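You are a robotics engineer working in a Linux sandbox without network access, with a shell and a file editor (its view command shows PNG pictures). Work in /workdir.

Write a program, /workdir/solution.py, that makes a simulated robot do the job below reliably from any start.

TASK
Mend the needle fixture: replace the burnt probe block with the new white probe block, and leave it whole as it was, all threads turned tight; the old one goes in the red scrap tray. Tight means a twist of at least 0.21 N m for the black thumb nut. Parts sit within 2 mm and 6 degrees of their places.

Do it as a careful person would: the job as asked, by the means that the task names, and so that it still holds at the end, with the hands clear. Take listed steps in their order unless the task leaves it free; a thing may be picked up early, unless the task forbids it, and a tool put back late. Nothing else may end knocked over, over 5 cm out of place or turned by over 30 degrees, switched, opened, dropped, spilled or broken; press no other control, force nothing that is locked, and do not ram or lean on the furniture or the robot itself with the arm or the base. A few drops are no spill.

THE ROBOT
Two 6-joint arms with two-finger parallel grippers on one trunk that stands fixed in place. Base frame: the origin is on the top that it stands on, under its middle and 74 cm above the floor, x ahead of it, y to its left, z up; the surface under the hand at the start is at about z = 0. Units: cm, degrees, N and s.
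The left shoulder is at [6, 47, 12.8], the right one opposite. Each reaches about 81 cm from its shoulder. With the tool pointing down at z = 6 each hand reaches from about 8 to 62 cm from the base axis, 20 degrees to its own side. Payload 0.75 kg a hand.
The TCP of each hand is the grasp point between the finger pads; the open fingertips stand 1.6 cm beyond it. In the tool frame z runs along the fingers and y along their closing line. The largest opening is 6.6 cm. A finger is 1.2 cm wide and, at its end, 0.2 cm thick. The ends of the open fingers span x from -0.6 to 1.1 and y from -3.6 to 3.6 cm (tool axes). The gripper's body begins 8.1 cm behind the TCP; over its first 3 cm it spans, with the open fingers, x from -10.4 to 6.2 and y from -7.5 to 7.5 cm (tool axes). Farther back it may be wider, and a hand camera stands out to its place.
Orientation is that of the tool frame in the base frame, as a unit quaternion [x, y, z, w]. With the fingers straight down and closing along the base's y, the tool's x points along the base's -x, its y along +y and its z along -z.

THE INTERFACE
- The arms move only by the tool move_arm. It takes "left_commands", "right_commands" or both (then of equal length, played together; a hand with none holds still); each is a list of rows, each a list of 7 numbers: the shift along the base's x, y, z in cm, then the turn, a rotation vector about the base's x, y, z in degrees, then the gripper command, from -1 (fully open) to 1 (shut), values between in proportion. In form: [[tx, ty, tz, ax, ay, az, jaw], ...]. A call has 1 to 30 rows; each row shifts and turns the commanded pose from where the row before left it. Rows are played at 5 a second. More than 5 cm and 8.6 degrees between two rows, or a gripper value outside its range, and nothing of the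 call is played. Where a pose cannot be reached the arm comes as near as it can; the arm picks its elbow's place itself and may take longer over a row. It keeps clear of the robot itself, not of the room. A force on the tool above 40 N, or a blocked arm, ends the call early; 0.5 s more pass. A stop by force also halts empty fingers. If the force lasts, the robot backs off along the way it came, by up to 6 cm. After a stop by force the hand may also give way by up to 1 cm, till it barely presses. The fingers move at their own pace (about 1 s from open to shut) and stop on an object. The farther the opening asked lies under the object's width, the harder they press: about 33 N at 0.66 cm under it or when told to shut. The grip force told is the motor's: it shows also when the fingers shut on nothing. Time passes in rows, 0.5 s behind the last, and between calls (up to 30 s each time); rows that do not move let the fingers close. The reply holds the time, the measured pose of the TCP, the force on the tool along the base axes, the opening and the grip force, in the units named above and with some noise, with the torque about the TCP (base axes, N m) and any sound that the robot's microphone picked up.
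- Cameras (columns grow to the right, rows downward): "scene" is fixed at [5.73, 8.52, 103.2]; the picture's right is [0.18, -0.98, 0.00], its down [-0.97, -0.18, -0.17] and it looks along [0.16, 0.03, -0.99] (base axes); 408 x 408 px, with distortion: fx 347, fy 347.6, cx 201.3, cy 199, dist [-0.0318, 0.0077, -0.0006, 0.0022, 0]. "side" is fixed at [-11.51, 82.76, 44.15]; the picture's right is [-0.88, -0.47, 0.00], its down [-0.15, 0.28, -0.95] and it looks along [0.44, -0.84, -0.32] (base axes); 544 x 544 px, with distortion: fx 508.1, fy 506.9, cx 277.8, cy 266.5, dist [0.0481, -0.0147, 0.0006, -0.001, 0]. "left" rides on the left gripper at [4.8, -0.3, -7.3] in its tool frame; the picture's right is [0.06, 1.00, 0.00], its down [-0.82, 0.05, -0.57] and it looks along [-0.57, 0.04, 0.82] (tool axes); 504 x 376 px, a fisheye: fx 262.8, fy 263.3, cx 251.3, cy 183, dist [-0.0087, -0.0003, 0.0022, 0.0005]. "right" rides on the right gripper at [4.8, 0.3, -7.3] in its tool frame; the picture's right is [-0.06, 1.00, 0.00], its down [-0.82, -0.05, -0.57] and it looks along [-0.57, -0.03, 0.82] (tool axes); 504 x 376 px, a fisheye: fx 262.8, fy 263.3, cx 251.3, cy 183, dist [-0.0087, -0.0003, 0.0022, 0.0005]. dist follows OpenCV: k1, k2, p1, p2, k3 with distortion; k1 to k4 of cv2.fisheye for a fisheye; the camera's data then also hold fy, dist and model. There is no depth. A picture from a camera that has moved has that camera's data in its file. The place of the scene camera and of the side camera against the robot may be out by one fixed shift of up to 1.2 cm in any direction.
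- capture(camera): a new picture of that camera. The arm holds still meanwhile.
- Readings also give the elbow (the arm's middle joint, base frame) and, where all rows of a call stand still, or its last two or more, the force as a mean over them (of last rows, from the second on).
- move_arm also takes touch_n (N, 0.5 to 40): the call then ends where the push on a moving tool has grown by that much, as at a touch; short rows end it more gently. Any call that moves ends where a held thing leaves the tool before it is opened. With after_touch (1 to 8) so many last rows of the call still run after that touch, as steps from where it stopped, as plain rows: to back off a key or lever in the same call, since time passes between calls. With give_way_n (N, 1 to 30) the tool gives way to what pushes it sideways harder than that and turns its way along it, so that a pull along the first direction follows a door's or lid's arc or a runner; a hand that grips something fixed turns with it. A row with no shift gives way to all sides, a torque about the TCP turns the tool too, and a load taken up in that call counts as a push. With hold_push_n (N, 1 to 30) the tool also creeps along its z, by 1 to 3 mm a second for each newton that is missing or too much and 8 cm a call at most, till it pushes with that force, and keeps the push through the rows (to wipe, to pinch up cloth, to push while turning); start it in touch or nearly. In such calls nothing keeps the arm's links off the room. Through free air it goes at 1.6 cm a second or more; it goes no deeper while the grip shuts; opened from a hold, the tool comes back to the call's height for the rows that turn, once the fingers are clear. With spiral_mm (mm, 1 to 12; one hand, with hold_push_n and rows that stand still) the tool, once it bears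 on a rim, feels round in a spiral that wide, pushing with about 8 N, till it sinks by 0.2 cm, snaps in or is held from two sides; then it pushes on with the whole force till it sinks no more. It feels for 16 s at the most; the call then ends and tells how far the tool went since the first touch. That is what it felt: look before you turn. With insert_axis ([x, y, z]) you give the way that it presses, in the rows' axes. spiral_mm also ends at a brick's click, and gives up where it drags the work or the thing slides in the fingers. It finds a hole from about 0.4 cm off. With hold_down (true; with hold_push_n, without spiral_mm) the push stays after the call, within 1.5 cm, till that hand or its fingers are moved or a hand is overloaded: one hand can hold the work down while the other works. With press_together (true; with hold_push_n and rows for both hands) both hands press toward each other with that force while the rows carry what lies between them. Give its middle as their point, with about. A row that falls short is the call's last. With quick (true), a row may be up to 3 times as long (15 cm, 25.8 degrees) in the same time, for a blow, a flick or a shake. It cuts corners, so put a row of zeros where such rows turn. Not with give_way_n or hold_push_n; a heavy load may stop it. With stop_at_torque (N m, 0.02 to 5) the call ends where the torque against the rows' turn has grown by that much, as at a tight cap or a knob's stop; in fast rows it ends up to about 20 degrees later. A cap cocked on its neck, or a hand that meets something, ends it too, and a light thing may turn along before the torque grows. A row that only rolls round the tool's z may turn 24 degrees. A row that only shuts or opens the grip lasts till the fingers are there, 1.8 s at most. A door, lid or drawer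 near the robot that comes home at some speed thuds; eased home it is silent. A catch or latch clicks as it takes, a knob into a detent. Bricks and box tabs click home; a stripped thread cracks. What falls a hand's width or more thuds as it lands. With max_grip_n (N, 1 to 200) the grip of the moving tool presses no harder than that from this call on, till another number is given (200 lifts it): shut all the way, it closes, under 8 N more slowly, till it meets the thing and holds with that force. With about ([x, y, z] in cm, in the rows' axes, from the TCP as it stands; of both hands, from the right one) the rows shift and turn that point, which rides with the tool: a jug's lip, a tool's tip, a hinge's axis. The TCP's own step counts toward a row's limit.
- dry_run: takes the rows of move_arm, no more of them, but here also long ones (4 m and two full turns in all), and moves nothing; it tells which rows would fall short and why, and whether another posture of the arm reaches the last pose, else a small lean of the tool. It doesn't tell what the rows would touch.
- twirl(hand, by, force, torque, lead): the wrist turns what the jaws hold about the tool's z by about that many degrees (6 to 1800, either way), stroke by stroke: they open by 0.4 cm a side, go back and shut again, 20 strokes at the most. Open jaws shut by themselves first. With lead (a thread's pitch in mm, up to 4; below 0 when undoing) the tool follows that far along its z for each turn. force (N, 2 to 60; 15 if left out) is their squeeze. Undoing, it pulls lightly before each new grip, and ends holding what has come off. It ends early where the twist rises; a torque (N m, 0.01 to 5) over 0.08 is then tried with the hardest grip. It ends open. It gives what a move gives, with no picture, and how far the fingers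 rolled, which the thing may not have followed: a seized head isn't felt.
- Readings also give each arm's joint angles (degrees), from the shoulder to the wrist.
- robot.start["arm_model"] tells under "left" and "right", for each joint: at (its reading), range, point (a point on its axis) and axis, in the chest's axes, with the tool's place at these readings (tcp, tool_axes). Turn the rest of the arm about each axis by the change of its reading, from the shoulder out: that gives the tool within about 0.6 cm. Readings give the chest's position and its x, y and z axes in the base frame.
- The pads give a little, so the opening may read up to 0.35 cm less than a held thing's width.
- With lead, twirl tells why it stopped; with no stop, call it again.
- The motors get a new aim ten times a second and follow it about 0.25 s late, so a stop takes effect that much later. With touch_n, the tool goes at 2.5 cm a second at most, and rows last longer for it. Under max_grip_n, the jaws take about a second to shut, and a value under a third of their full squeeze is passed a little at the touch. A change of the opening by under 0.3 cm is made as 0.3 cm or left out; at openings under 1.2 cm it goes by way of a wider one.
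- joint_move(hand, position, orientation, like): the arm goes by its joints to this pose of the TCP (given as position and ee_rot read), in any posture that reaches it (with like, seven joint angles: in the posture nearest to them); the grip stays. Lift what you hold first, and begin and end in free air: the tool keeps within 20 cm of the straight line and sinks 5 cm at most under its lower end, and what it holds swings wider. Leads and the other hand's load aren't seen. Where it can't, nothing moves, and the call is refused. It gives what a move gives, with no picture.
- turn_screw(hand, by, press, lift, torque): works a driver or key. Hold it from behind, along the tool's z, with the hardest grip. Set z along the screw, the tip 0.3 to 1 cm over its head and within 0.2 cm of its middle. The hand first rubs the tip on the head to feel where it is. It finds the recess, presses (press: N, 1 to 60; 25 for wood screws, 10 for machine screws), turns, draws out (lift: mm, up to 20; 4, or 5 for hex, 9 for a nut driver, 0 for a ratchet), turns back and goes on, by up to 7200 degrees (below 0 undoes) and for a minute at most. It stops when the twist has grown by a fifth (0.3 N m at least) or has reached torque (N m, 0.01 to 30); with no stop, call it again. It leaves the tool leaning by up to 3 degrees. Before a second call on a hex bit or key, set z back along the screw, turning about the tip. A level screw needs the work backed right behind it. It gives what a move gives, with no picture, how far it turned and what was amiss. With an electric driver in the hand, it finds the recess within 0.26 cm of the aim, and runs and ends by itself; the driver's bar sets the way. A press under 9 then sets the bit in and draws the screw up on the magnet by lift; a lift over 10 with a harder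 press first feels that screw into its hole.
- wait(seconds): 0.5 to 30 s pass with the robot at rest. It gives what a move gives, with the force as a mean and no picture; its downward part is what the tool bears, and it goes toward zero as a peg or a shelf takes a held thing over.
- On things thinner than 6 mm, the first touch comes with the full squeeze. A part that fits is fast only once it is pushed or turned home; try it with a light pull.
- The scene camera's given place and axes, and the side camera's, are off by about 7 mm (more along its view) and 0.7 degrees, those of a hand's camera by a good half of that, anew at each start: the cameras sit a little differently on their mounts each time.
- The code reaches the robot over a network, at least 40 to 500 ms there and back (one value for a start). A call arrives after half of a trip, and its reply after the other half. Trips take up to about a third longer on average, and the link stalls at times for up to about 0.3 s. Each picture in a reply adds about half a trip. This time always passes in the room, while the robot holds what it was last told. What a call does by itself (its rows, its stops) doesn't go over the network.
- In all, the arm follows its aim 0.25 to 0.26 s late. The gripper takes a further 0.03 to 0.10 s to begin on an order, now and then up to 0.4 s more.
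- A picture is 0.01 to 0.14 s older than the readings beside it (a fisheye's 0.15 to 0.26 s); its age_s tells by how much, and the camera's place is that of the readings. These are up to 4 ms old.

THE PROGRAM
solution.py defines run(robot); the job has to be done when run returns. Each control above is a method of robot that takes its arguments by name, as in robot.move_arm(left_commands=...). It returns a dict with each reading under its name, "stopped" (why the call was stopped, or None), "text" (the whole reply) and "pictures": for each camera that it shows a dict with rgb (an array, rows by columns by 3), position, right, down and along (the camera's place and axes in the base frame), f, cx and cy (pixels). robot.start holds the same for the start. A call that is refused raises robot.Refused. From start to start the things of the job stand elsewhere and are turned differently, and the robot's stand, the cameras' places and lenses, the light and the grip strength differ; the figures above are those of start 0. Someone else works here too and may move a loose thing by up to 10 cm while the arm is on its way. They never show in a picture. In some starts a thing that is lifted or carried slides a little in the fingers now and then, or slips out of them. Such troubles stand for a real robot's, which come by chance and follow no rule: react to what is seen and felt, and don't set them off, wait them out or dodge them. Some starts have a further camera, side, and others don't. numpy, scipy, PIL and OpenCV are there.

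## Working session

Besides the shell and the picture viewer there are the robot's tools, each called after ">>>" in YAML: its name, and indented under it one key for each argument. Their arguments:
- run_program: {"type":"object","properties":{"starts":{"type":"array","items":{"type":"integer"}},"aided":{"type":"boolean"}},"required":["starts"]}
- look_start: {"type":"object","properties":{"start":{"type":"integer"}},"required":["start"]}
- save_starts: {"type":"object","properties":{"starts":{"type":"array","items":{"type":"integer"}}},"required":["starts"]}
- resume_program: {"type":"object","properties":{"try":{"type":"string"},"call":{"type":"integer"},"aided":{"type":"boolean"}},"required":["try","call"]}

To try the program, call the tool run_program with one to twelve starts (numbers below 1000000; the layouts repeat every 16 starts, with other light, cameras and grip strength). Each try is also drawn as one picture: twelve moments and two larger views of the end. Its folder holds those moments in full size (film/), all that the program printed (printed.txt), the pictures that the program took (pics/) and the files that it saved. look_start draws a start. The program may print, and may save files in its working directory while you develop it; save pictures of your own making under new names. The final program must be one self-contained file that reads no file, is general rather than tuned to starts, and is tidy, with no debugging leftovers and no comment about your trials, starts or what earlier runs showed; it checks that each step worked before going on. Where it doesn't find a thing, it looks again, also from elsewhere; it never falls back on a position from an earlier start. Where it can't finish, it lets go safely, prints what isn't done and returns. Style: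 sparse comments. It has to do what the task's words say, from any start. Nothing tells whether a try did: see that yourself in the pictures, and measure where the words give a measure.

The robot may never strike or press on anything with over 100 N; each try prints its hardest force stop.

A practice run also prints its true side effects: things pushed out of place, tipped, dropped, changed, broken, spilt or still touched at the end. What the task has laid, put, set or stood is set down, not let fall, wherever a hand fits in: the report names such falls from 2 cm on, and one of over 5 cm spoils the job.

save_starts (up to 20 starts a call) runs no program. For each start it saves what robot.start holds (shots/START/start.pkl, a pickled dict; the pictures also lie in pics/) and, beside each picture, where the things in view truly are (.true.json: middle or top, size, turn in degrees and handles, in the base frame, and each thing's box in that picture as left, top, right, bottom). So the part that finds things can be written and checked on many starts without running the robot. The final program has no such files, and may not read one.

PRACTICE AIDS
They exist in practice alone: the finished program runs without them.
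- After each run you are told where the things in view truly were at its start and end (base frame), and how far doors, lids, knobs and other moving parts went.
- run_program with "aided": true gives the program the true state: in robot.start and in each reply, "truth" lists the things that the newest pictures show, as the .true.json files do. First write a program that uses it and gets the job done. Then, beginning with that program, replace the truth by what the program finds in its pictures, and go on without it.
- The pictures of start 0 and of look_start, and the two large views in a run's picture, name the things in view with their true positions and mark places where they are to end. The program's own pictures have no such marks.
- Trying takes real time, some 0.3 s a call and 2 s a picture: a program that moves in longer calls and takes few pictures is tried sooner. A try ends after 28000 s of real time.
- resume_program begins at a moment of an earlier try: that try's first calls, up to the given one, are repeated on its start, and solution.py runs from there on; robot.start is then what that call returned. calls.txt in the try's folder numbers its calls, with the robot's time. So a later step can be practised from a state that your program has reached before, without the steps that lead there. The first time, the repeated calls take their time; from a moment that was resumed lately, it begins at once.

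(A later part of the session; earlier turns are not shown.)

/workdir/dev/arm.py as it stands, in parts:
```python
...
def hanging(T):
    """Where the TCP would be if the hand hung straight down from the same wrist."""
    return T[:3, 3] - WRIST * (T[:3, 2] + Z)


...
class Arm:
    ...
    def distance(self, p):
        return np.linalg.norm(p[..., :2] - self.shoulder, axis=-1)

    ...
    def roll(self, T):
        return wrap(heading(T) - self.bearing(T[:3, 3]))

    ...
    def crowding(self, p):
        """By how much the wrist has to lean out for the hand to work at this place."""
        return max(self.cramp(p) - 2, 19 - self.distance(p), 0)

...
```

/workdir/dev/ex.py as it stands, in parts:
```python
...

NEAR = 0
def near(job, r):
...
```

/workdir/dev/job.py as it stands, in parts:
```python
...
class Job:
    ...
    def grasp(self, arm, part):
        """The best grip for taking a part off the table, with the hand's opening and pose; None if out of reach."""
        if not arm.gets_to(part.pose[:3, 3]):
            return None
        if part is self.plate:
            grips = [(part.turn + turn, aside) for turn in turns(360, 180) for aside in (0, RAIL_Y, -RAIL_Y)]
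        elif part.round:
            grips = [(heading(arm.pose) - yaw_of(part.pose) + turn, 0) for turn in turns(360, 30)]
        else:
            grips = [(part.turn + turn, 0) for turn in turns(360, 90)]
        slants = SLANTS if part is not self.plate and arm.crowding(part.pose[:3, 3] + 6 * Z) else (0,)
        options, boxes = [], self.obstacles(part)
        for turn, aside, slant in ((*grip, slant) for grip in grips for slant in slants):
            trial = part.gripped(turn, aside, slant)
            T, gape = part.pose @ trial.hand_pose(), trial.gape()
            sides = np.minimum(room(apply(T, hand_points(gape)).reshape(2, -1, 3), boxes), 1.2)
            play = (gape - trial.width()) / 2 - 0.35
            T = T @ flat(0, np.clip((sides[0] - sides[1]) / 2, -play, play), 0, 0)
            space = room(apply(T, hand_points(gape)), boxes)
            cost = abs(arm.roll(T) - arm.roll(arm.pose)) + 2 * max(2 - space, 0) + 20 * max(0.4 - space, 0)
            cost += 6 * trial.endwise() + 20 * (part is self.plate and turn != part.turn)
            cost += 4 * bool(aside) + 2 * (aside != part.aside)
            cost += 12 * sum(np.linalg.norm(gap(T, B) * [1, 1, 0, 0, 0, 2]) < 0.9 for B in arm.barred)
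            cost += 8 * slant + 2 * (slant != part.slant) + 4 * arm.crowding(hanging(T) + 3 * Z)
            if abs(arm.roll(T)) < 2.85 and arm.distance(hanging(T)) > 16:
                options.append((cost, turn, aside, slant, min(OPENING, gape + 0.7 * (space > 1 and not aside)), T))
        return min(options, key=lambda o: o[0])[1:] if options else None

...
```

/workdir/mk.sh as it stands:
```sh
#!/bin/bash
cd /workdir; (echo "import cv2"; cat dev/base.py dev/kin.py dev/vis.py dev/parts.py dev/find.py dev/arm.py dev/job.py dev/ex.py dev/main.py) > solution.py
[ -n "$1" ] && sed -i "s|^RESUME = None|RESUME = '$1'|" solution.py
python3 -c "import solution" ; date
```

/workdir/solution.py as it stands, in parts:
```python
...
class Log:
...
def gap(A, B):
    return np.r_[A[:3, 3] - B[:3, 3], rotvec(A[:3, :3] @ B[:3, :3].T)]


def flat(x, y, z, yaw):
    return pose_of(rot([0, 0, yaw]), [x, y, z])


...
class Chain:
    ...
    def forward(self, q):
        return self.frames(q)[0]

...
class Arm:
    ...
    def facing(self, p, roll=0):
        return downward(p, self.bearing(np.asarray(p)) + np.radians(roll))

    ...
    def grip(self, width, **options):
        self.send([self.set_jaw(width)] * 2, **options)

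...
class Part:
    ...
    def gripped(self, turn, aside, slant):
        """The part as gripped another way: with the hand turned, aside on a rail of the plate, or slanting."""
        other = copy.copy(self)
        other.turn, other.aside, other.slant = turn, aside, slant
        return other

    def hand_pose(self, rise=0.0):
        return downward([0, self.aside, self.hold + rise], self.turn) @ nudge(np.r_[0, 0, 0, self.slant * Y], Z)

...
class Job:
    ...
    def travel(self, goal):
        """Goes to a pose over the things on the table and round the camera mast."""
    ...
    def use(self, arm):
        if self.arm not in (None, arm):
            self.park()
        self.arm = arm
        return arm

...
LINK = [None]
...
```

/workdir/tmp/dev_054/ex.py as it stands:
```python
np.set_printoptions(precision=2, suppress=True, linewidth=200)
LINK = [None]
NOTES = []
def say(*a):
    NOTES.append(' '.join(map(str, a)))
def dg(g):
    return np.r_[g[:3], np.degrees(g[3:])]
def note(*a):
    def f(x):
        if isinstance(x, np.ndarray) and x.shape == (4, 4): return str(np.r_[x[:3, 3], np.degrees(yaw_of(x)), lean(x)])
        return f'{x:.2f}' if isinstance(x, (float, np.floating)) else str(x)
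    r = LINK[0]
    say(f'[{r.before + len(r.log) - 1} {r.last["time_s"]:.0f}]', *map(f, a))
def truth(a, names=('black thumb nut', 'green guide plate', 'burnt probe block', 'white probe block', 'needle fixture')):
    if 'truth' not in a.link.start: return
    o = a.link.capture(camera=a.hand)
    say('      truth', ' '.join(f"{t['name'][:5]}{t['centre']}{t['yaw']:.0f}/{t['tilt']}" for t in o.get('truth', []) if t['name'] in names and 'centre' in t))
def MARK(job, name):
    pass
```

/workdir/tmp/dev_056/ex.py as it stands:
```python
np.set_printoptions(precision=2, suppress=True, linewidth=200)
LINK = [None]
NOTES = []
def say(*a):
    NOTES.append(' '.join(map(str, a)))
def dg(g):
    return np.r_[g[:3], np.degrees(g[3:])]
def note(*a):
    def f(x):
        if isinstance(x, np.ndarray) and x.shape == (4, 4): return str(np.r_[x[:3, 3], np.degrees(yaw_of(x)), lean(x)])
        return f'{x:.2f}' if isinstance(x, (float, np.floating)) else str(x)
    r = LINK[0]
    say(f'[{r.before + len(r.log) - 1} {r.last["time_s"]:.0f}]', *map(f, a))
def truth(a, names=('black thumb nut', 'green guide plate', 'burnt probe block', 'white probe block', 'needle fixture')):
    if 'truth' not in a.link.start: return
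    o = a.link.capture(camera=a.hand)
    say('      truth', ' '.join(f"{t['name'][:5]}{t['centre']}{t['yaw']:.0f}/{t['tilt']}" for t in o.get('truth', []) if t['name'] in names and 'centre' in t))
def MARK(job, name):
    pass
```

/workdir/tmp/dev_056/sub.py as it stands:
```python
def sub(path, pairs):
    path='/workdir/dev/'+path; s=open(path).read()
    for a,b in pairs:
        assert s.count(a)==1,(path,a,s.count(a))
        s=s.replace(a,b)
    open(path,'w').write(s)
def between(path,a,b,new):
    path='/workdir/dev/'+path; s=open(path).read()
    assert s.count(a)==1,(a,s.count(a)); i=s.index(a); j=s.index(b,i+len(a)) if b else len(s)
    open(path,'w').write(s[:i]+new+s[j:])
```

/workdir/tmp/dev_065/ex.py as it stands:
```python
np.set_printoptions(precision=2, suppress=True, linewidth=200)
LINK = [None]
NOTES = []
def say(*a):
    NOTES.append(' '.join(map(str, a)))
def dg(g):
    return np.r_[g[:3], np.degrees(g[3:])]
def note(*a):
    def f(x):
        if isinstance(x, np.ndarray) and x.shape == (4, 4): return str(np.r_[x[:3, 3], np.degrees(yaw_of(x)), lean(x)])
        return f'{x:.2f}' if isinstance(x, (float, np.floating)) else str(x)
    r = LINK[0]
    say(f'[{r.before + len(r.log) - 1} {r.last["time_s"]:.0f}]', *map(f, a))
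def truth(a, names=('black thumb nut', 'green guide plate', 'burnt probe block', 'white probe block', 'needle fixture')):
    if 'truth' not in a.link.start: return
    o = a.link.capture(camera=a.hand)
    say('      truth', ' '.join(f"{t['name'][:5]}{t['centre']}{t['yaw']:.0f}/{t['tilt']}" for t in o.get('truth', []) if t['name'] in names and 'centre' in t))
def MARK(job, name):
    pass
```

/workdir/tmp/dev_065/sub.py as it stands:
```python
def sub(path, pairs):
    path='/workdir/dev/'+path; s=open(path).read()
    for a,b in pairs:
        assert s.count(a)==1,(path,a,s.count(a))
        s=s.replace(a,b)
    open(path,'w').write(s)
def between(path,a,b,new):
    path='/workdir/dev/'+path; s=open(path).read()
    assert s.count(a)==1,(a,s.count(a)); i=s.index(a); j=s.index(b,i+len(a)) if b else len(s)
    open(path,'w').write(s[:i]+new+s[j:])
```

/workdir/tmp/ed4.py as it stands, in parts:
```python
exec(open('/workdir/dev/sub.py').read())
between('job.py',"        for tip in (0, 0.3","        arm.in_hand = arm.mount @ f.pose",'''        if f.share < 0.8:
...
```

View /workdir/runs/066_start10/film.png

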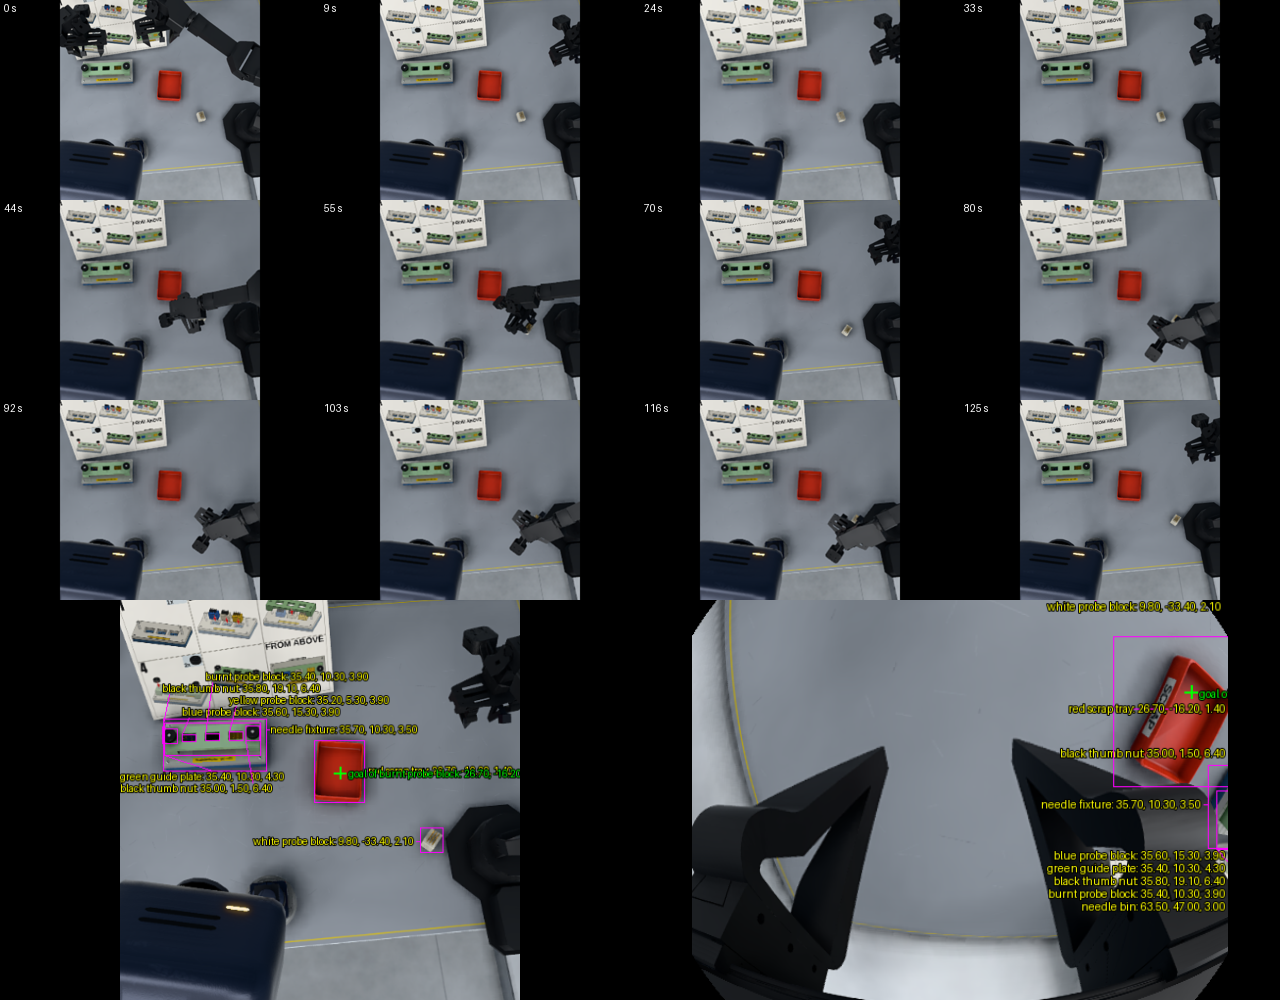

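```bash
cd /workdir && ./mk.sh && cat >> solution.py <<'E'

def run(robot):
    import re
    r = LINK[0] = Log(robot)
    job = Job(r)
    arm = job.use(job.arms[1])
    arm.grip(5)
    job.travel(arm.facing([26, -27, 15]))
    first = True
    for part, name in ((job.new, 'block'), (job.nuts[0], 'nut')):
      for bdeg in ((70, 95, 30) if name == 'block' else (70,)):
        b = np.radians(bdeg)
        for slant in (0, 0.3, 0.55, 0.75):
            res = []
            for skew in (-65, -45, -25, 0, 25, 45, 65):
                ds = np.arange(22, 9.9, -0.5)
                poses = [flat(*(arm.shoulder + d * np.array([np.cos(b), np.sin(b)])), 0, b + np.radians(skew)) @ part.gripped(0, 0, slant).hand_pose() for d in ds]
                prev, rows = arm.chain.forward(arm.aim), []
                for T in poses:
                    g = gap(T, prev); prev = T
                    rows.append([*map(float, g[:3]), *map(float, np.degrees(g[3:])), arm.jaw])
                o = robot.dry_run(right_commands=rows)
                if first: print(o['text']); first = False
                m = re.findall(r'row[s]? (\d+)', o['text'])
                res.append(ds[min(map(int, m)) - 1] if m and 'short' in o['text'] else 0)
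            print(name, bdeg, slant, res)
E
```

```text
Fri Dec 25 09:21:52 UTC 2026
```

>>> run_program:
  starts: [10]
  aided: true

```text
start 10: the program ran to its end; ended at 9 s after 114 calls; force stops 0; side effects: none; picture: runs/067_start10/film.png
truly, at the start (base frame, cm): needle fixture middle [35.7, 10.3, 3.5], turned -92.0 degrees; blue probe block middle [35.6, 15.3, 3.9], turned -92.0 degrees; white probe block middle [11.8, -27.7, 2.1], turned -170.0 degrees; yellow probe block middle [35.2, 5.3, 3.9], turned -92.0 degrees; green guide plate middle [35.4, 10.3, 4.3], turned -92.0 degrees; black thumb nut middle [35.8, 19.1, 6.4], turned -92.0 degrees; black thumb nut middle [35.0, 1.5, 6.4], turned -92.0 degrees; burnt probe block middle [35.4, 10.3, 3.9], turned -92.0 degrees; red scrap tray top [26.7, -16.2, 0.4], turned -9.0 degrees; fixture leaflet middle [55.0, 4.6, 13.3], turned -85.0 degrees; red scrap tray middle [26.7, -16.2, 1.4], turned -9.0 degrees
truly, at the end (base frame, cm): needle fixture middle [35.7, 10.3, 3.5], turned -92.0 degrees; blue probe block middle [35.6, 15.3, 3.9], turned -92.0 degrees; white probe block middle [11.8, -27.7, 2.1], turned -170.0 degrees; yellow probe block middle [35.2, 5.3, 3.9], turned -92.0 degrees; green guide plate middle [35.4, 10.3, 4.3], turned -92.0 degrees; black thumb nut middle [35.8, 19.1, 6.4], turned -92.0 degrees; black thumb nut middle [35.0, 1.5, 6.4], turned -92.0 degrees; burnt probe block middle [35.4, 10.3, 3.9], turned -92.0 degrees; red scrap tray top [26.7, -16.2, 0.4], turned -9.0 degrees; red scrap tray middle [26.7, -16.2, 1.4], turned -9.0 degrees; fixture leaflet middle [55.0, 4.6, 13.3], turned -85.0 degrees
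right hand would fall short: row 14, 15, 16, 17, 18, 19, 20, 21, 22, 23, 24, 25 (row 14: the arm would meet the robot's body; short by 0.5 cm and 0.0 degrees; no clear posture reaches the last pose from here)
block 70 0 [np.float64(15.5), np.float64(15.5), np.float64(14.5), np.float64(13.0), np.float64(14.5), np.float64(15.0), np.float64(15.5)]
block 70 0.3 [np.float64(15.0), np.float64(14.5), np.float64(13.0), np.float64(11.5), np.float64(12.5), np.float64(14.0), np.float64(14.5)]
block 70 0.55 [np.float64(14.5), np.float64(13.5), np.float64(12.5), np.float64(11.5), np.float64(12.0), np.float64(13.0), np.float64(14.0)]
block 70 0.75 [np.float64(14.0), np.float64(13.0), np.float64(12.5), np.float64(11.5), np.float64(12.0), np.float64(12.5), np.float64(13.5)]
block 95 0 [np.float64(16.5), np.float64(15.5), np.float64(14.0), np.float64(13.0), np.float64(15.0), np.float64(16.5), np.float64(16.5)]
block 95 0.3 [np.float64(15.0), np.float64(13.5), np.float64(12.0), np.float64(11.5), np.float64(13.0), np.float64(14.5), np.float64(15.5)]
block 95 0.55 [np.float64(14.0), np.float64(13.0), np.float64(12.0), np.float64(12.0), np.float64(13.0), np.float64(13.5), np.float64(15.0)]
block 95 0.75 [np.float64(13.5), np.float64(13.0), np.float64(12.5), np.float64(12.0), np.float64(13.0), np.float64(13.5), np.float64(14.0)]
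block 30 0 [np.float64(17.0), np.float64(16.0), np.float64(14.5), np.float64(13.0), np.float64(15.0), np.float64(16.5), np.float64(17.0)]
block 30 0.3 [np.float64(15.5), np.float64(14.5), np.float64(13.0), np.float64(12.0), np.float64(13.0), np.float64(14.5), np.float64(16.0)]
block 30 0.55 [np.float64(14.5), np.float64(13.5), np.float64(13.0), np.float64(12.0), np.float64(13.0), np.float64(14.0), np.float64(15.0)]
block 30 0.75 [np.float64(14.5), np.float64(14.0), np.float64(13.0), np.float64(12.0), np.float64(13.5), np.float64(14.0), np.float64(14.5)]
nut 70 0 [np.float64(15.5), np.float64(16.0), np.float64(15.0), np.float64(13.5), np.float64(14.5), np.float64(15.5), np.float64(16.0)]
nut 70 0.3 [np.float64(15.5), np.float64(15.0), np.float64(13.5), np.float64(11.5), np.float64(12.5), np.float64(14.0), np.float64(14.5)]
nut 70 0.55 [np.float64(15.0), np.float64(13.5), np.float64(12.5), np.float64(11.0), np.float64(11.5), np.float64(13.0), np.float64(14.0)]
nut 70 0.75 [np.float64(14.5), np.float64(13.0), np.float64(12.0), np.float64(11.0), np.float64(11.5), np.float64(12.5), np.float64(13.5)]
```

```bash
cd /workdir && python3 - <<'E'
exec(open('/workdir/dev/sub.py').read())
sub('job.py',[
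('''            cost += 8 * slant + 2 * (slant != part.slant) + 4 * arm.crowding(hanging(T) + 3 * Z)
''','''            cost += 8 * slant + 2 * (slant != part.slant) + 4 * arm.crowding(hanging(T) + 3 * Z)
            # turned across, the gripper's body would meet the arm's own base
            cost += 8 * max(14 + 4 * abs(np.sin(arm.roll(T))) - 1.5 * slant - arm.distance(T[:3, 3]), 0)
''')])
E
sed -n 55,80p runs/066_start14/notes.txt | cut -c1-200; ls runs/066_start14/pics/*.png | tail -12; cat tmp/mont.py
```

```text
[42 67] followed right 13 16 22 [ 0.53  0.01  0.02 -0.24  0.45 -0.24]
[42 67] SHOVED [ 16.81 -36.53   0.    62.29   0.  ]
[44 70] followed right 7 23 19 [ 0.05  0.09  0.05  0.5  -0.22 -0.  ]
[45 70] small white block 82 1.00 [ 16.79 -36.66   0.04  62.53   0.19]
[47 73] followed right 6 19 20 [-0.16 -0.1  -0.28 -0.49  0.43  0.16]
[48 73] small white block 110 1.00 [ 16.82 -36.69  -0.18  62.14   0.28]
[49 75] followed right 4 20 16 [-0.16 -0.1   0.26  0.06  0.11 -0.1 ]
[50 76] followed right 2 16 16 [-0.11 -0.07  0.13  0.05  0.12 -0.05]
[51 76] small white block 82 1.00 [ 16.79 -36.61   0.01  62.66   0.4 ]
[52 78] followed right 3 16 15 [-0.19 -0.18  0.17  0.19  0.06 -0.4 ]
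[53 79] followed right 2 15 15 [-0.1  -0.16 -0.03  0.01  0.    0.03]
[54 80] followed right 2 15 15 [-0.1  -0.14 -0.07 -0.13  0.06  0.13]
[55 80] small white block 93 0.95 [ 16.8  -36.59  -0.04  62.71   1.07]
[57 83] followed right 3 15 15 [ 0.05  0.12  0.02  0.28 -0.34  0.3 ]
[58 83] tipped 0.74 0.76
[58 83] held 55 0.74 [-0.51  0.57  0.06  0.    0.   -0.01]
[58 83] SNAG the white block has shifted in the fingers
      truth needl[28.9, 15.3, 3.5]-131/0 white[16.7, -36.4, 4.1]-117/1 green[28.7, 15.5, 4.3]-131/0 black[34.4, 22.2, 6.4]-131/0 black[22.9, 8.8, 6.4]-131/0 burnt[28.7, 15.5, 3.9]-131/0
[60 86] followed right 7 15 15 [ 0.4   0.15 -0.06 -0.06 -0.31 -0.21]
[61 86] held 52 0.80 [-0.24  0.05  0.1   0.    0.    0.03]
[62 86] spot white block 3.85 [22.   -6.    0.   16.93  0.  ]
[63 90] followed right 16 16 44 [-0.16 -0.01 -1.5  -0.64  0.09 -0.58]
[64 90] held 64 0.98 [-0.19  0.02 -0.01  0.   -0.    0.08]
[64 90] red 0.00
[65 92] followed right 3 44 44 [ 0.02 -0.03 -0.07 -0.24 -0.21 -0.46]
[65 92] sink 0 0.36 [ 0.02 -0.03  0.29 -0.24 -0.21 -0.46] [0. 1. 1.]
runs/066_start14/pics/050_right.png
runs/066_start14/pics/052_scene.png
runs/066_start14/pics/054_right.png
runs/066_start14/pics/058_right.png
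runs/066_start14/pics/061_right.png
runs/066_start14/pics/066_right.png
runs/066_start14/pics/069_right.png
runs/066_start14/pics/070_right.png
runs/066_start14/pics/073_right.png
runs/066_start14/pics/074_scene.png
runs/066_start14/pics/076_right.png
runs/066_start14/pics/087_right.png
import sys,glob
from PIL import Image, ImageDraw
run=sys.argv[1]; ns=sys.argv[2:]
W=Image.new('RGB',(504*3,376*((len(ns)+2)//3)))
for i,n in enumerate(ns):
    f=glob.glob(f'/workdir/runs/{run}/pics/{int(n):03d}_*.png')[0]
    im=Image.open(f).convert('RGB'); im.thumbnail((504,376)); ImageDraw.Draw(im).text((5,5),n,fill=(255,255,0)); W.paste(im,((i%3)*504,(i//3)*376))
W.save('/workdir/tmp/a.png')
```

```bash
cd /workdir && python3 tmp/mont.py 066_start14 58 61 66 69 70 73
```

```text
(no output)
```

View /workdir/tmp/a.png

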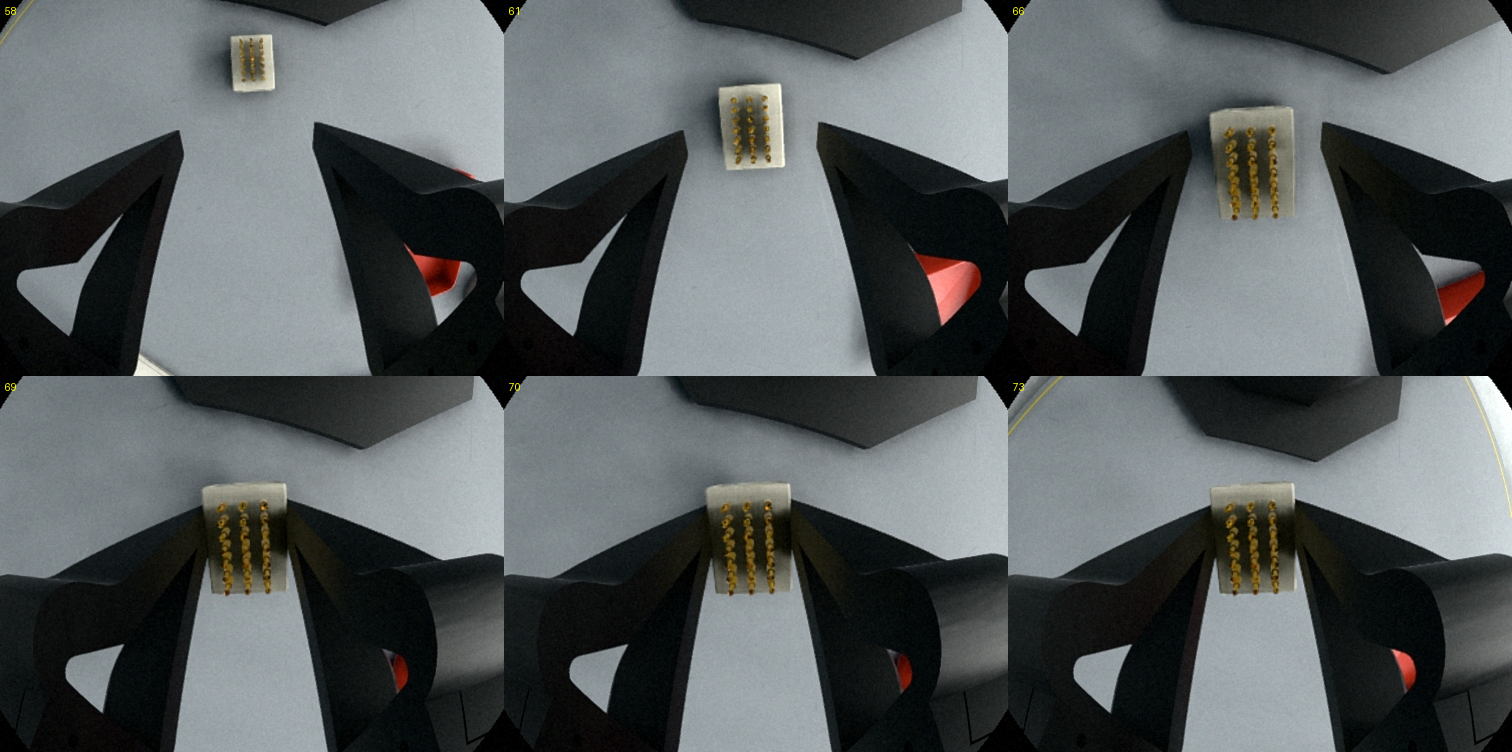

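```bash
cd /workdir && ./mk.sh && sed -i 's/^NEAR = 0/NEAR = 1/' solution.py
```

```text
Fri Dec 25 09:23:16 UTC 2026
```

>>> run_program:
  starts: [10,14,8,9,11,12,5,3]
  aided: true

```text
start 10: the program ran to its end; ended at 706 s after 462 calls; force stops 0; side effects: none; picture: runs/068_start10/film.png
truly, at the start (base frame, cm): needle fixture middle [35.7, 10.3, 3.5], turned -92.0 degrees; blue probe block middle [35.6, 15.3, 3.9], turned -92.0 degrees; white probe block middle [11.8, -27.7, 2.1], turned -170.0 degrees; yellow probe block middle [35.2, 5.3, 3.9], turned -92.0 degrees; green guide plate middle [35.4, 10.3, 4.3], turned -92.0 degrees; black thumb nut middle [35.8, 19.1, 6.4], turned -92.0 degrees; black thumb nut middle [35.0, 1.5, 6.4], turned -92.0 degrees; burnt probe block middle [35.4, 10.3, 3.9], turned -92.0 degrees; red scrap tray top [26.7, -16.2, 0.4], turned -9.0 degrees; fixture leaflet middle [55.0, 4.6, 13.3], turned -85.0 degrees; red scrap tray middle [26.7, -16.2, 1.4], turned -9.0 degrees
truly, at the end (base frame, cm): needle fixture middle [35.7, 10.3, 3.5], turned -93.0 degrees; blue probe block middle [35.6, 15.3, 3.9], turned -93.0 degrees; white probe block middle [35.3, 10.3, 3.9], turned 87.0 degrees; yellow probe block middle [35.1, 5.3, 3.9], turned -93.0 degrees; green guide plate middle [35.3, 10.3, 4.3], turned -93.0 degrees; black thumb nut middle [18.9, 41.4, 0.8], turned -125.0 degrees; black thumb nut middle [20.0, 12.0, 0.8], turned -137.0 degrees; burnt probe block middle [27.0, -16.1, 2.5], turned -99.0 degrees; red scrap tray top [26.7, -16.2, 0.4], turned -9.0 degrees; red scrap tray middle [26.7, -16.2, 1.4], turned -9.0 degrees; needle bin middle [63.5, 47.0, 3.0], turned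 -90.0 degrees
near white block right 17.5 90 -42
forgotten
near thumb nut left 14.4 -23 -28
forgotten
the thumb nut is not where it was
the thumb nut is not where it was
the thumb nut is not where it was
the thumb nut is not where it was
the thumb nut is not where it was
the thumb nut is not where it was
NOT DONE tighten a nut

start 14: the program ran to its end; ended at 846 s after 554 calls; force stops 0; side effects: none; picture: runs/068_start14/film.png
truly, at the start (base frame, cm): needle fixture middle [28.9, 15.3, 3.5], turned -131.0 degrees; blue probe block middle [31.9, 19.3, 3.9], turned -131.0 degrees; white probe block middle [26.5, -18.7, 2.1], turned -132.0 degrees; yellow probe block middle [25.4, 11.7, 3.9], turned -131.0 degrees; green guide plate middle [28.7, 15.5, 4.3], turned -131.0 degrees; black thumb nut middle [34.4, 22.2, 6.4], turned -131.0 degrees; black thumb nut middle [22.9, 8.8, 6.4], turned -131.0 degrees; burnt probe block middle [28.7, 15.5, 3.9], turned -131.0 degrees; red scrap tray top [10.3, -16.3, 0.4], turned 69.0 degrees; fixture leaflet middle [53.6, 4.3, 13.3], turned -84.0 degrees; red scrap tray middle [10.3, -16.3, 1.4], turned 69.0 degrees; needle bin middle [58.5, 57.0, 3.0], turned -90.0 degrees
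truly, at the end (base frame, cm): needle fixture middle [28.6, 15.6, 3.5], turned -130.0 degrees; blue probe block middle [31.5, 19.7, 3.9], turned -130.0 degrees; white probe block middle [28.3, 15.8, 3.9], turned 50.0 degrees; yellow probe block middle [25.1, 12.0, 3.9], turned -130.0 degrees; green guide plate middle [28.3, 15.9, 4.3], turned -130.0 degrees; black thumb nut middle [34.0, 22.6, 6.4], turned 142.0 degrees; black thumb nut middle [22.7, 9.1, 6.4], turned -159.0 degrees; burnt probe block middle [10.2, -16.6, 2.5], turned 159.0 degrees; red scrap tray top [10.3, -16.3, 0.4], turned 69.0 degrees; red scrap tray middle [10.3, -16.3, 1.4], turned 69.0 degrees
near white block right 15.1 44 18
forgotten
near thumb nut left 14.4 -58 -37
the thumb nut is not where it was
nut tightened to 0.38 N m as read
nut tightened to 0.41 N m as read
elbow -50.51 49.5
ALL DONE [28.6 15.8] [ 10.4 -16.2] [28.1 16.1]

start 8: the program ran to its end; ended at 928 s after 538 calls; force stops 0; side effects: none; picture: runs/068_start8/film.png
truly, at the start (base frame, cm): needle fixture middle [35.8, 15.1, 3.5], turned -102.0 degrees; blue probe block middle [36.5, 20.1, 3.9], turned -102.0 degrees; white probe block middle [20.4, -5.5, 2.1], turned -49.0 degrees; yellow probe block middle [34.3, 10.3, 3.9], turned -102.0 degrees; green guide plate middle [35.4, 15.2, 4.3], turned -102.0 degrees; black thumb nut middle [37.3, 23.8, 6.4], turned -102.0 degrees; black thumb nut middle [33.5, 6.6, 6.4], turned -102.0 degrees; burnt probe block middle [35.4, 15.2, 3.9], turned -102.0 degrees; red scrap tray top [15.8, 8.2, 0.4], turned 94.0 degrees; red scrap tray middle [15.8, 8.2, 1.4], turned 94.0 degrees; fixture leaflet middle [56.9, 6.4, 13.3], turned -85.0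 degrees
truly, at the end (base frame, cm): needle fixture middle [35.4, 15.3, 3.5], turned -103.0 degrees; blue probe block middle [36.2, 20.2, 3.9], turned -103.0 degrees; white probe block middle [35.1, 15.3, 3.9], turned -103.0 degrees; yellow probe block middle [33.9, 10.5, 3.9], turned -103.0 degrees; green guide plate middle [35.1, 15.3, 4.3], turned -103.0 degrees; black thumb nut middle [37.1, 23.9, 6.4], turned -8.0 degrees; black thumb nut middle [33.1, 6.8, 6.4], turned -118.0 degrees; burnt probe block middle [15.7, 8.2, 2.5], turned -86.0 degrees; red scrap tray top [15.8, 8.2, 0.4], turned 94.0 degrees; red scrap tray middle [15.8, 8.2, 1.4], turned 94.0 degrees; needle bin middle [63.5, 57.0, 3.0], turned -90.0 degrees
near white block right 18.4 52 29
near thumb nut left 14.0 -22 -38
the thumb nut is not where it was
nut tightened to 0.42 N m as read
nut tightened to 0.39 N m as read
elbow -48.5 49.9
ALL DONE [35.5 15. ] [15.9  8.2] [35.2 15.1]

start 9: the program ran to its end; ended at 970 s after 644 calls; force stops 0; side effects: none; picture: runs/068_start9/film.png
truly, at the start (base frame, cm): needle fixture middle [27.1, 15.4, 3.5], turned -56.0 degrees; blue probe block middle [24.0, 19.4, 3.9], turned -56.0 degrees; white probe block middle [27.7, -7.4, 2.1], turned -104.0 degrees; yellow probe block middle [29.6, 11.1, 3.9], turned -56.0 degrees; green guide plate middle [26.8, 15.2, 4.3], turned -56.0 degrees; black thumb nut middle [21.9, 22.5, 6.4], turned -56.0 degrees; black thumb nut middle [31.8, 7.9, 6.4], turned -56.0 degrees; burnt probe block middle [26.8, 15.2, 3.9], turned -56.0 degrees; red scrap tray top [15.5, -12.6, 0.4], turned -141.0 degrees; fixture leaflet middle [51.7, 8.4, 13.3], turned -94.0 degrees;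 red scrap tray middle [15.5, -12.6, 1.4], turned -141.0 degrees; needle bin middle [58.5, 57.0, 3.0], turned -90.0 degrees
truly, at the end (base frame, cm): needle fixture middle [27.0, 15.5, 3.5], turned -56.0 degrees; blue probe block middle [23.9, 19.4, 3.9], turned -56.0 degrees; white probe block middle [26.8, 15.3, 3.9], turned 124.0 degrees; yellow probe block middle [29.5, 11.2, 3.9], turned -56.0 degrees; green guide plate middle [26.8, 15.2, 4.3], turned -56.0 degrees; black thumb nut middle [21.8, 22.6, 6.4], turned -175.0 degrees; black thumb nut middle [31.7, 8.0, 6.4], turned 36.0 degrees; burnt probe block middle [15.3, -12.6, 2.5], turned -141.0 degrees; red scrap tray top [15.5, -12.6, 0.4], turned -141.0 degrees; needle bin middle [58.5, 57.0, 3.0], turned -90.0 degrees; red scrap tray middle [15.5, -12.6, 1.4], turned -141.0 degrees; fixture leaflet middle [52.0, 8.2, 13.3], turned -95.0 degrees
near white block right 14.8 27 -4
the white block is not where it was
near thumb nut left 17.5 -89 1
the thumb nut is not where it was
nut tightened to 0.46 N m as read
nut tightened to 0.42 N m as read
elbow -50.4 49.02
ALL DONE [27.  15.3] [ 15.5 -12.4] [26.6 15.2]

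start 11: the program ran to its end; ended at 1081 s after 611 calls; force stops 0; side effects: none; picture: runs/068_start11/film.png
truly, at the start (base frame, cm): needle fixture middle [33.7, 22.3, 3.5], turned -120.0 degrees; blue probe block middle [35.9, 26.8, 3.9], turned -120.0 degrees; white probe block middle [23.5, -8.8, 2.1], turned -4.0 degrees; yellow probe block middle [30.9, 18.2, 3.9], turned -120.0 degrees; green guide plate middle [33.4, 22.5, 4.3], turned -120.0 degrees; black thumb nut middle [37.9, 30.1, 6.4], turned -120.0 degrees; black thumb nut middle [29.0, 14.9, 6.4], turned -120.0 degrees; burnt probe block middle [33.4, 22.5, 3.9], turned -120.0 degrees; red scrap tray top [31.3, 1.0, 0.4], turned -10.0 degrees; red scrap tray middle [31.3, 1.0, 1.4], turned -10.0 degrees; fixture leaflet middle [59.5, 3.6, 13.3], turned -84.0 degrees
truly, at the end (base frame, cm): needle fixture middle [32.7, 22.9, 3.5], turned -122.0 degrees; blue probe block middle [35.1, 27.3, 3.9], turned -122.0 degrees; white probe block middle [32.5, 23.1, 3.9], turned 58.0 degrees; yellow probe block middle [29.8, 18.9, 3.9], turned -122.0 degrees; green guide plate middle [32.4, 23.1, 4.3], turned -122.0 degrees; black thumb nut middle [37.2, 30.5, 6.4], turned 59.0 degrees; black thumb nut middle [27.7, 15.7, 6.4], turned -75.0 degrees; burnt probe block middle [31.6, 1.2, 2.5], turned -100.0 degrees; red scrap tray top [31.3, 1.0, 0.4], turned -10.0 degrees; needle bin middle [63.5, 57.0, 3.0], turned -90.0 degrees
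near white block right 15.1 47 -42
forgotten
near thumb nut left 14.2 -51 17
forgotten
nut tightened to 0.39 N m as read
nut tightened to 0.43 N m as read
elbow -50.1 49.91
ALL DONE [32.9 22.9] [31.2  1.3] [31.9 23.3]

start 12: the program ran to its end; ended at 130 s after 90 calls; force stops 0; side effects: none; picture: runs/068_start12/film.png
truly, at the start (base frame, cm): needle fixture middle [38.0, 10.9, 3.5], turned -80.0 degrees; blue probe block middle [36.8, 15.7, 3.9], turned -80.0 degrees; white probe block middle [25.2, -6.4, 2.1], turned 119.0 degrees; yellow probe block middle [38.5, 5.9, 3.9], turned -80.0 degrees; green guide plate middle [37.7, 10.8, 4.3], turned -80.0 degrees; black thumb nut middle [36.2, 19.5, 6.4], turned -80.0 degrees; black thumb nut middle [39.2, 2.1, 6.4], turned -80.0 degrees; burnt probe block middle [37.7, 10.8, 3.9], turned -80.0 degrees; red scrap tray top [19.5, 12.5, 0.4], turned 60.0 degrees; red scrap tray middle [19.5, 12.5, 1.4], turned 60.0 degrees; fixture leaflet middle [60.1, -2.7, 13.3], turned -85.0 degrees
truly, at the end (base frame, cm): needle fixture middle [38.0, 10.9, 3.5], turned -80.0 degrees; blue probe block middle [36.8, 15.7, 3.9], turned -80.0 degrees; white probe block middle [17.9, -40.6, 2.1], turned -4.0 degrees; yellow probe block middle [38.5, 5.9, 3.9], turned -80.0 degrees; green guide plate middle [37.7, 10.8, 4.3], turned -80.0 degrees; black thumb nut middle [36.2, 19.5, 6.4], turned -80.0 degrees; black thumb nut middle [39.2, 2.1, 6.4], turned -80.0 degrees; burnt probe block middle [37.7, 10.8, 3.9], turned -80.0 degrees; red scrap tray top [19.5, 12.5, 0.4], turned 60.0 degrees; red scrap tray middle [19.5, 12.5, 1.4], turned 60.0 degrees; needle bin middle [63.5,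 57.0, 3.0], turned -90.0 degrees
near white block right 14.1 28 -29
forgotten
the right arm fell short
the right arm fell short
the right arm fell short
the right arm fell short
the right arm fell short
the right arm fell short
NOT DONE find the white block
the right arm fell short
the right arm fell short
the right arm fell short

start 5: the program ran to its end; ended at 1017 s after 558 calls; force stops 0; side effects: none; picture: runs/068_start5/film.png
truly, at the start (base frame, cm): needle fixture middle [34.2, 1.5, 3.5], turned -98.0 degrees; blue probe block middle [34.5, 6.5, 3.9], turned -98.0 degrees; white probe block middle [32.5, -21.9, 2.1], turned 46.0 degrees; yellow probe block middle [33.1, -3.4, 3.9], turned -98.0 degrees; green guide plate middle [33.8, 1.5, 4.3], turned -98.0 degrees; black thumb nut middle [35.0, 10.3, 6.4], turned -98.0 degrees; black thumb nut middle [32.6, -7.2, 6.4], turned -98.0 degrees; burnt probe block middle [33.8, 1.5, 3.9], turned -98.0 degrees; red scrap tray top [15.9, -15.3, 0.4], turned -125.0 degrees; red scrap tray middle [15.9, -15.3, 1.4], turned -125.0 degrees; fixture leaflet middle [54.7, -8.0, 13.3], turned -89.0 degrees
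truly, at the end (base frame, cm): needle fixture middle [34.0, 1.6, 3.5], turned -97.0 degrees; blue probe block middle [34.2, 6.6, 3.9], turned -97.0 degrees; white probe block middle [33.7, 1.6, 3.9], turned -97.0 degrees; yellow probe block middle [33.0, -3.3, 3.9], turned -97.0 degrees; green guide plate middle [33.6, 1.7, 4.3], turned -97.0 degrees; black thumb nut middle [34.7, 10.3, 6.4], turned -48.0 degrees; black thumb nut middle [32.6, -7.1, 6.4], turned 88.0 degrees; burnt probe block middle [15.7, -15.6, 2.5], turned -125.0 degrees; red scrap tray top [15.9, -15.3, 0.4], turned -125.0 degrees; needle bin middle [58.5, 42.0, 3.0], turned -90.0 degrees; red scrap tray middle [15.9, -15.3, 1.4], turned -125.0 degrees; fixture leaflet middle [54.7, -8.0, 13.3], turned -89.0 degrees
near white block right 16.1 33 -5
the white block has shifted in the fingers
near thumb nut left 16.3 -82 -25
forgotten
nut tightened to 0.39 N m as read
nut tightened to 0.37 N m as read
elbow -51.32 49.1
ALL DONE [33.5  1.6] [ 15.7 -15.5] [33.3  1.6]

start 3: the program ran to its end; ended at 834 s after 538 calls; force stops 0; side effects: none; picture: runs/068_start3/film.png
truly, at the start (base frame, cm): needle fixture middle [30.1, 7.6, 3.5], turned -97.0 degrees; blue probe block middle [30.3, 12.6, 3.9], turned -97.0 degrees; white probe block middle [17.9, -17.5, 2.1], turned -36.0 degrees; yellow probe block middle [29.1, 2.6, 3.9], turned -97.0 degrees; green guide plate middle [29.7, 7.6, 4.3], turned -97.0 degrees; black thumb nut middle [30.8, 16.3, 6.4], turned -97.0 degrees; black thumb nut middle [28.7, -1.1, 6.4], turned -97.0 degrees; burnt probe block middle [29.7, 7.6, 3.9], turned -97.0 degrees; red scrap tray top [3.0, -12.2, 0.4], turned -2.0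 degrees; fixture leaflet middle [51.0, 1.0, 13.3], turned -97.0 degrees; red scrap tray middle [3.0, -12.2, 1.4], turned -2.0 degrees
truly, at the end (base frame, cm): needle fixture middle [29.4, 7.5, 3.5], turned -98.0 degrees; blue probe block middle [29.8, 12.5, 3.9], turned -98.0 degrees; white probe block middle [29.1, 7.5, 3.9], turned -98.0 degrees; yellow probe block middle [28.4, 2.6, 3.9], turned -98.0 degrees; green guide plate middle [29.0, 7.5, 4.3], turned -98.0 degrees; black thumb nut middle [30.3, 16.2, 6.4], turned 28.0 degrees; black thumb nut middle [27.9, -1.2, 6.4], turned 18.0 degrees; burnt probe block middle [3.1, -13.3, 2.5], turned -3.0 degrees; red scrap tray top [3.0, -12.2, 0.4], turned -2.0 degrees; needle bin middle [58.5, 47.0, 3.0], turned -90.0 degrees; red scrap tray middle [3.0, -12.2, 1.4], turned -2.0 degrees
near white block right 22.9 24 43
the white block is not where it was
the hand has come down on something
nut tightened to 0.43 N m as read
nut tightened to 0.39 N m as read
elbow -49.31 48.61
ALL DONE [29.9  8.2] [  3.2 -11.8] [28.9  8.3]
```

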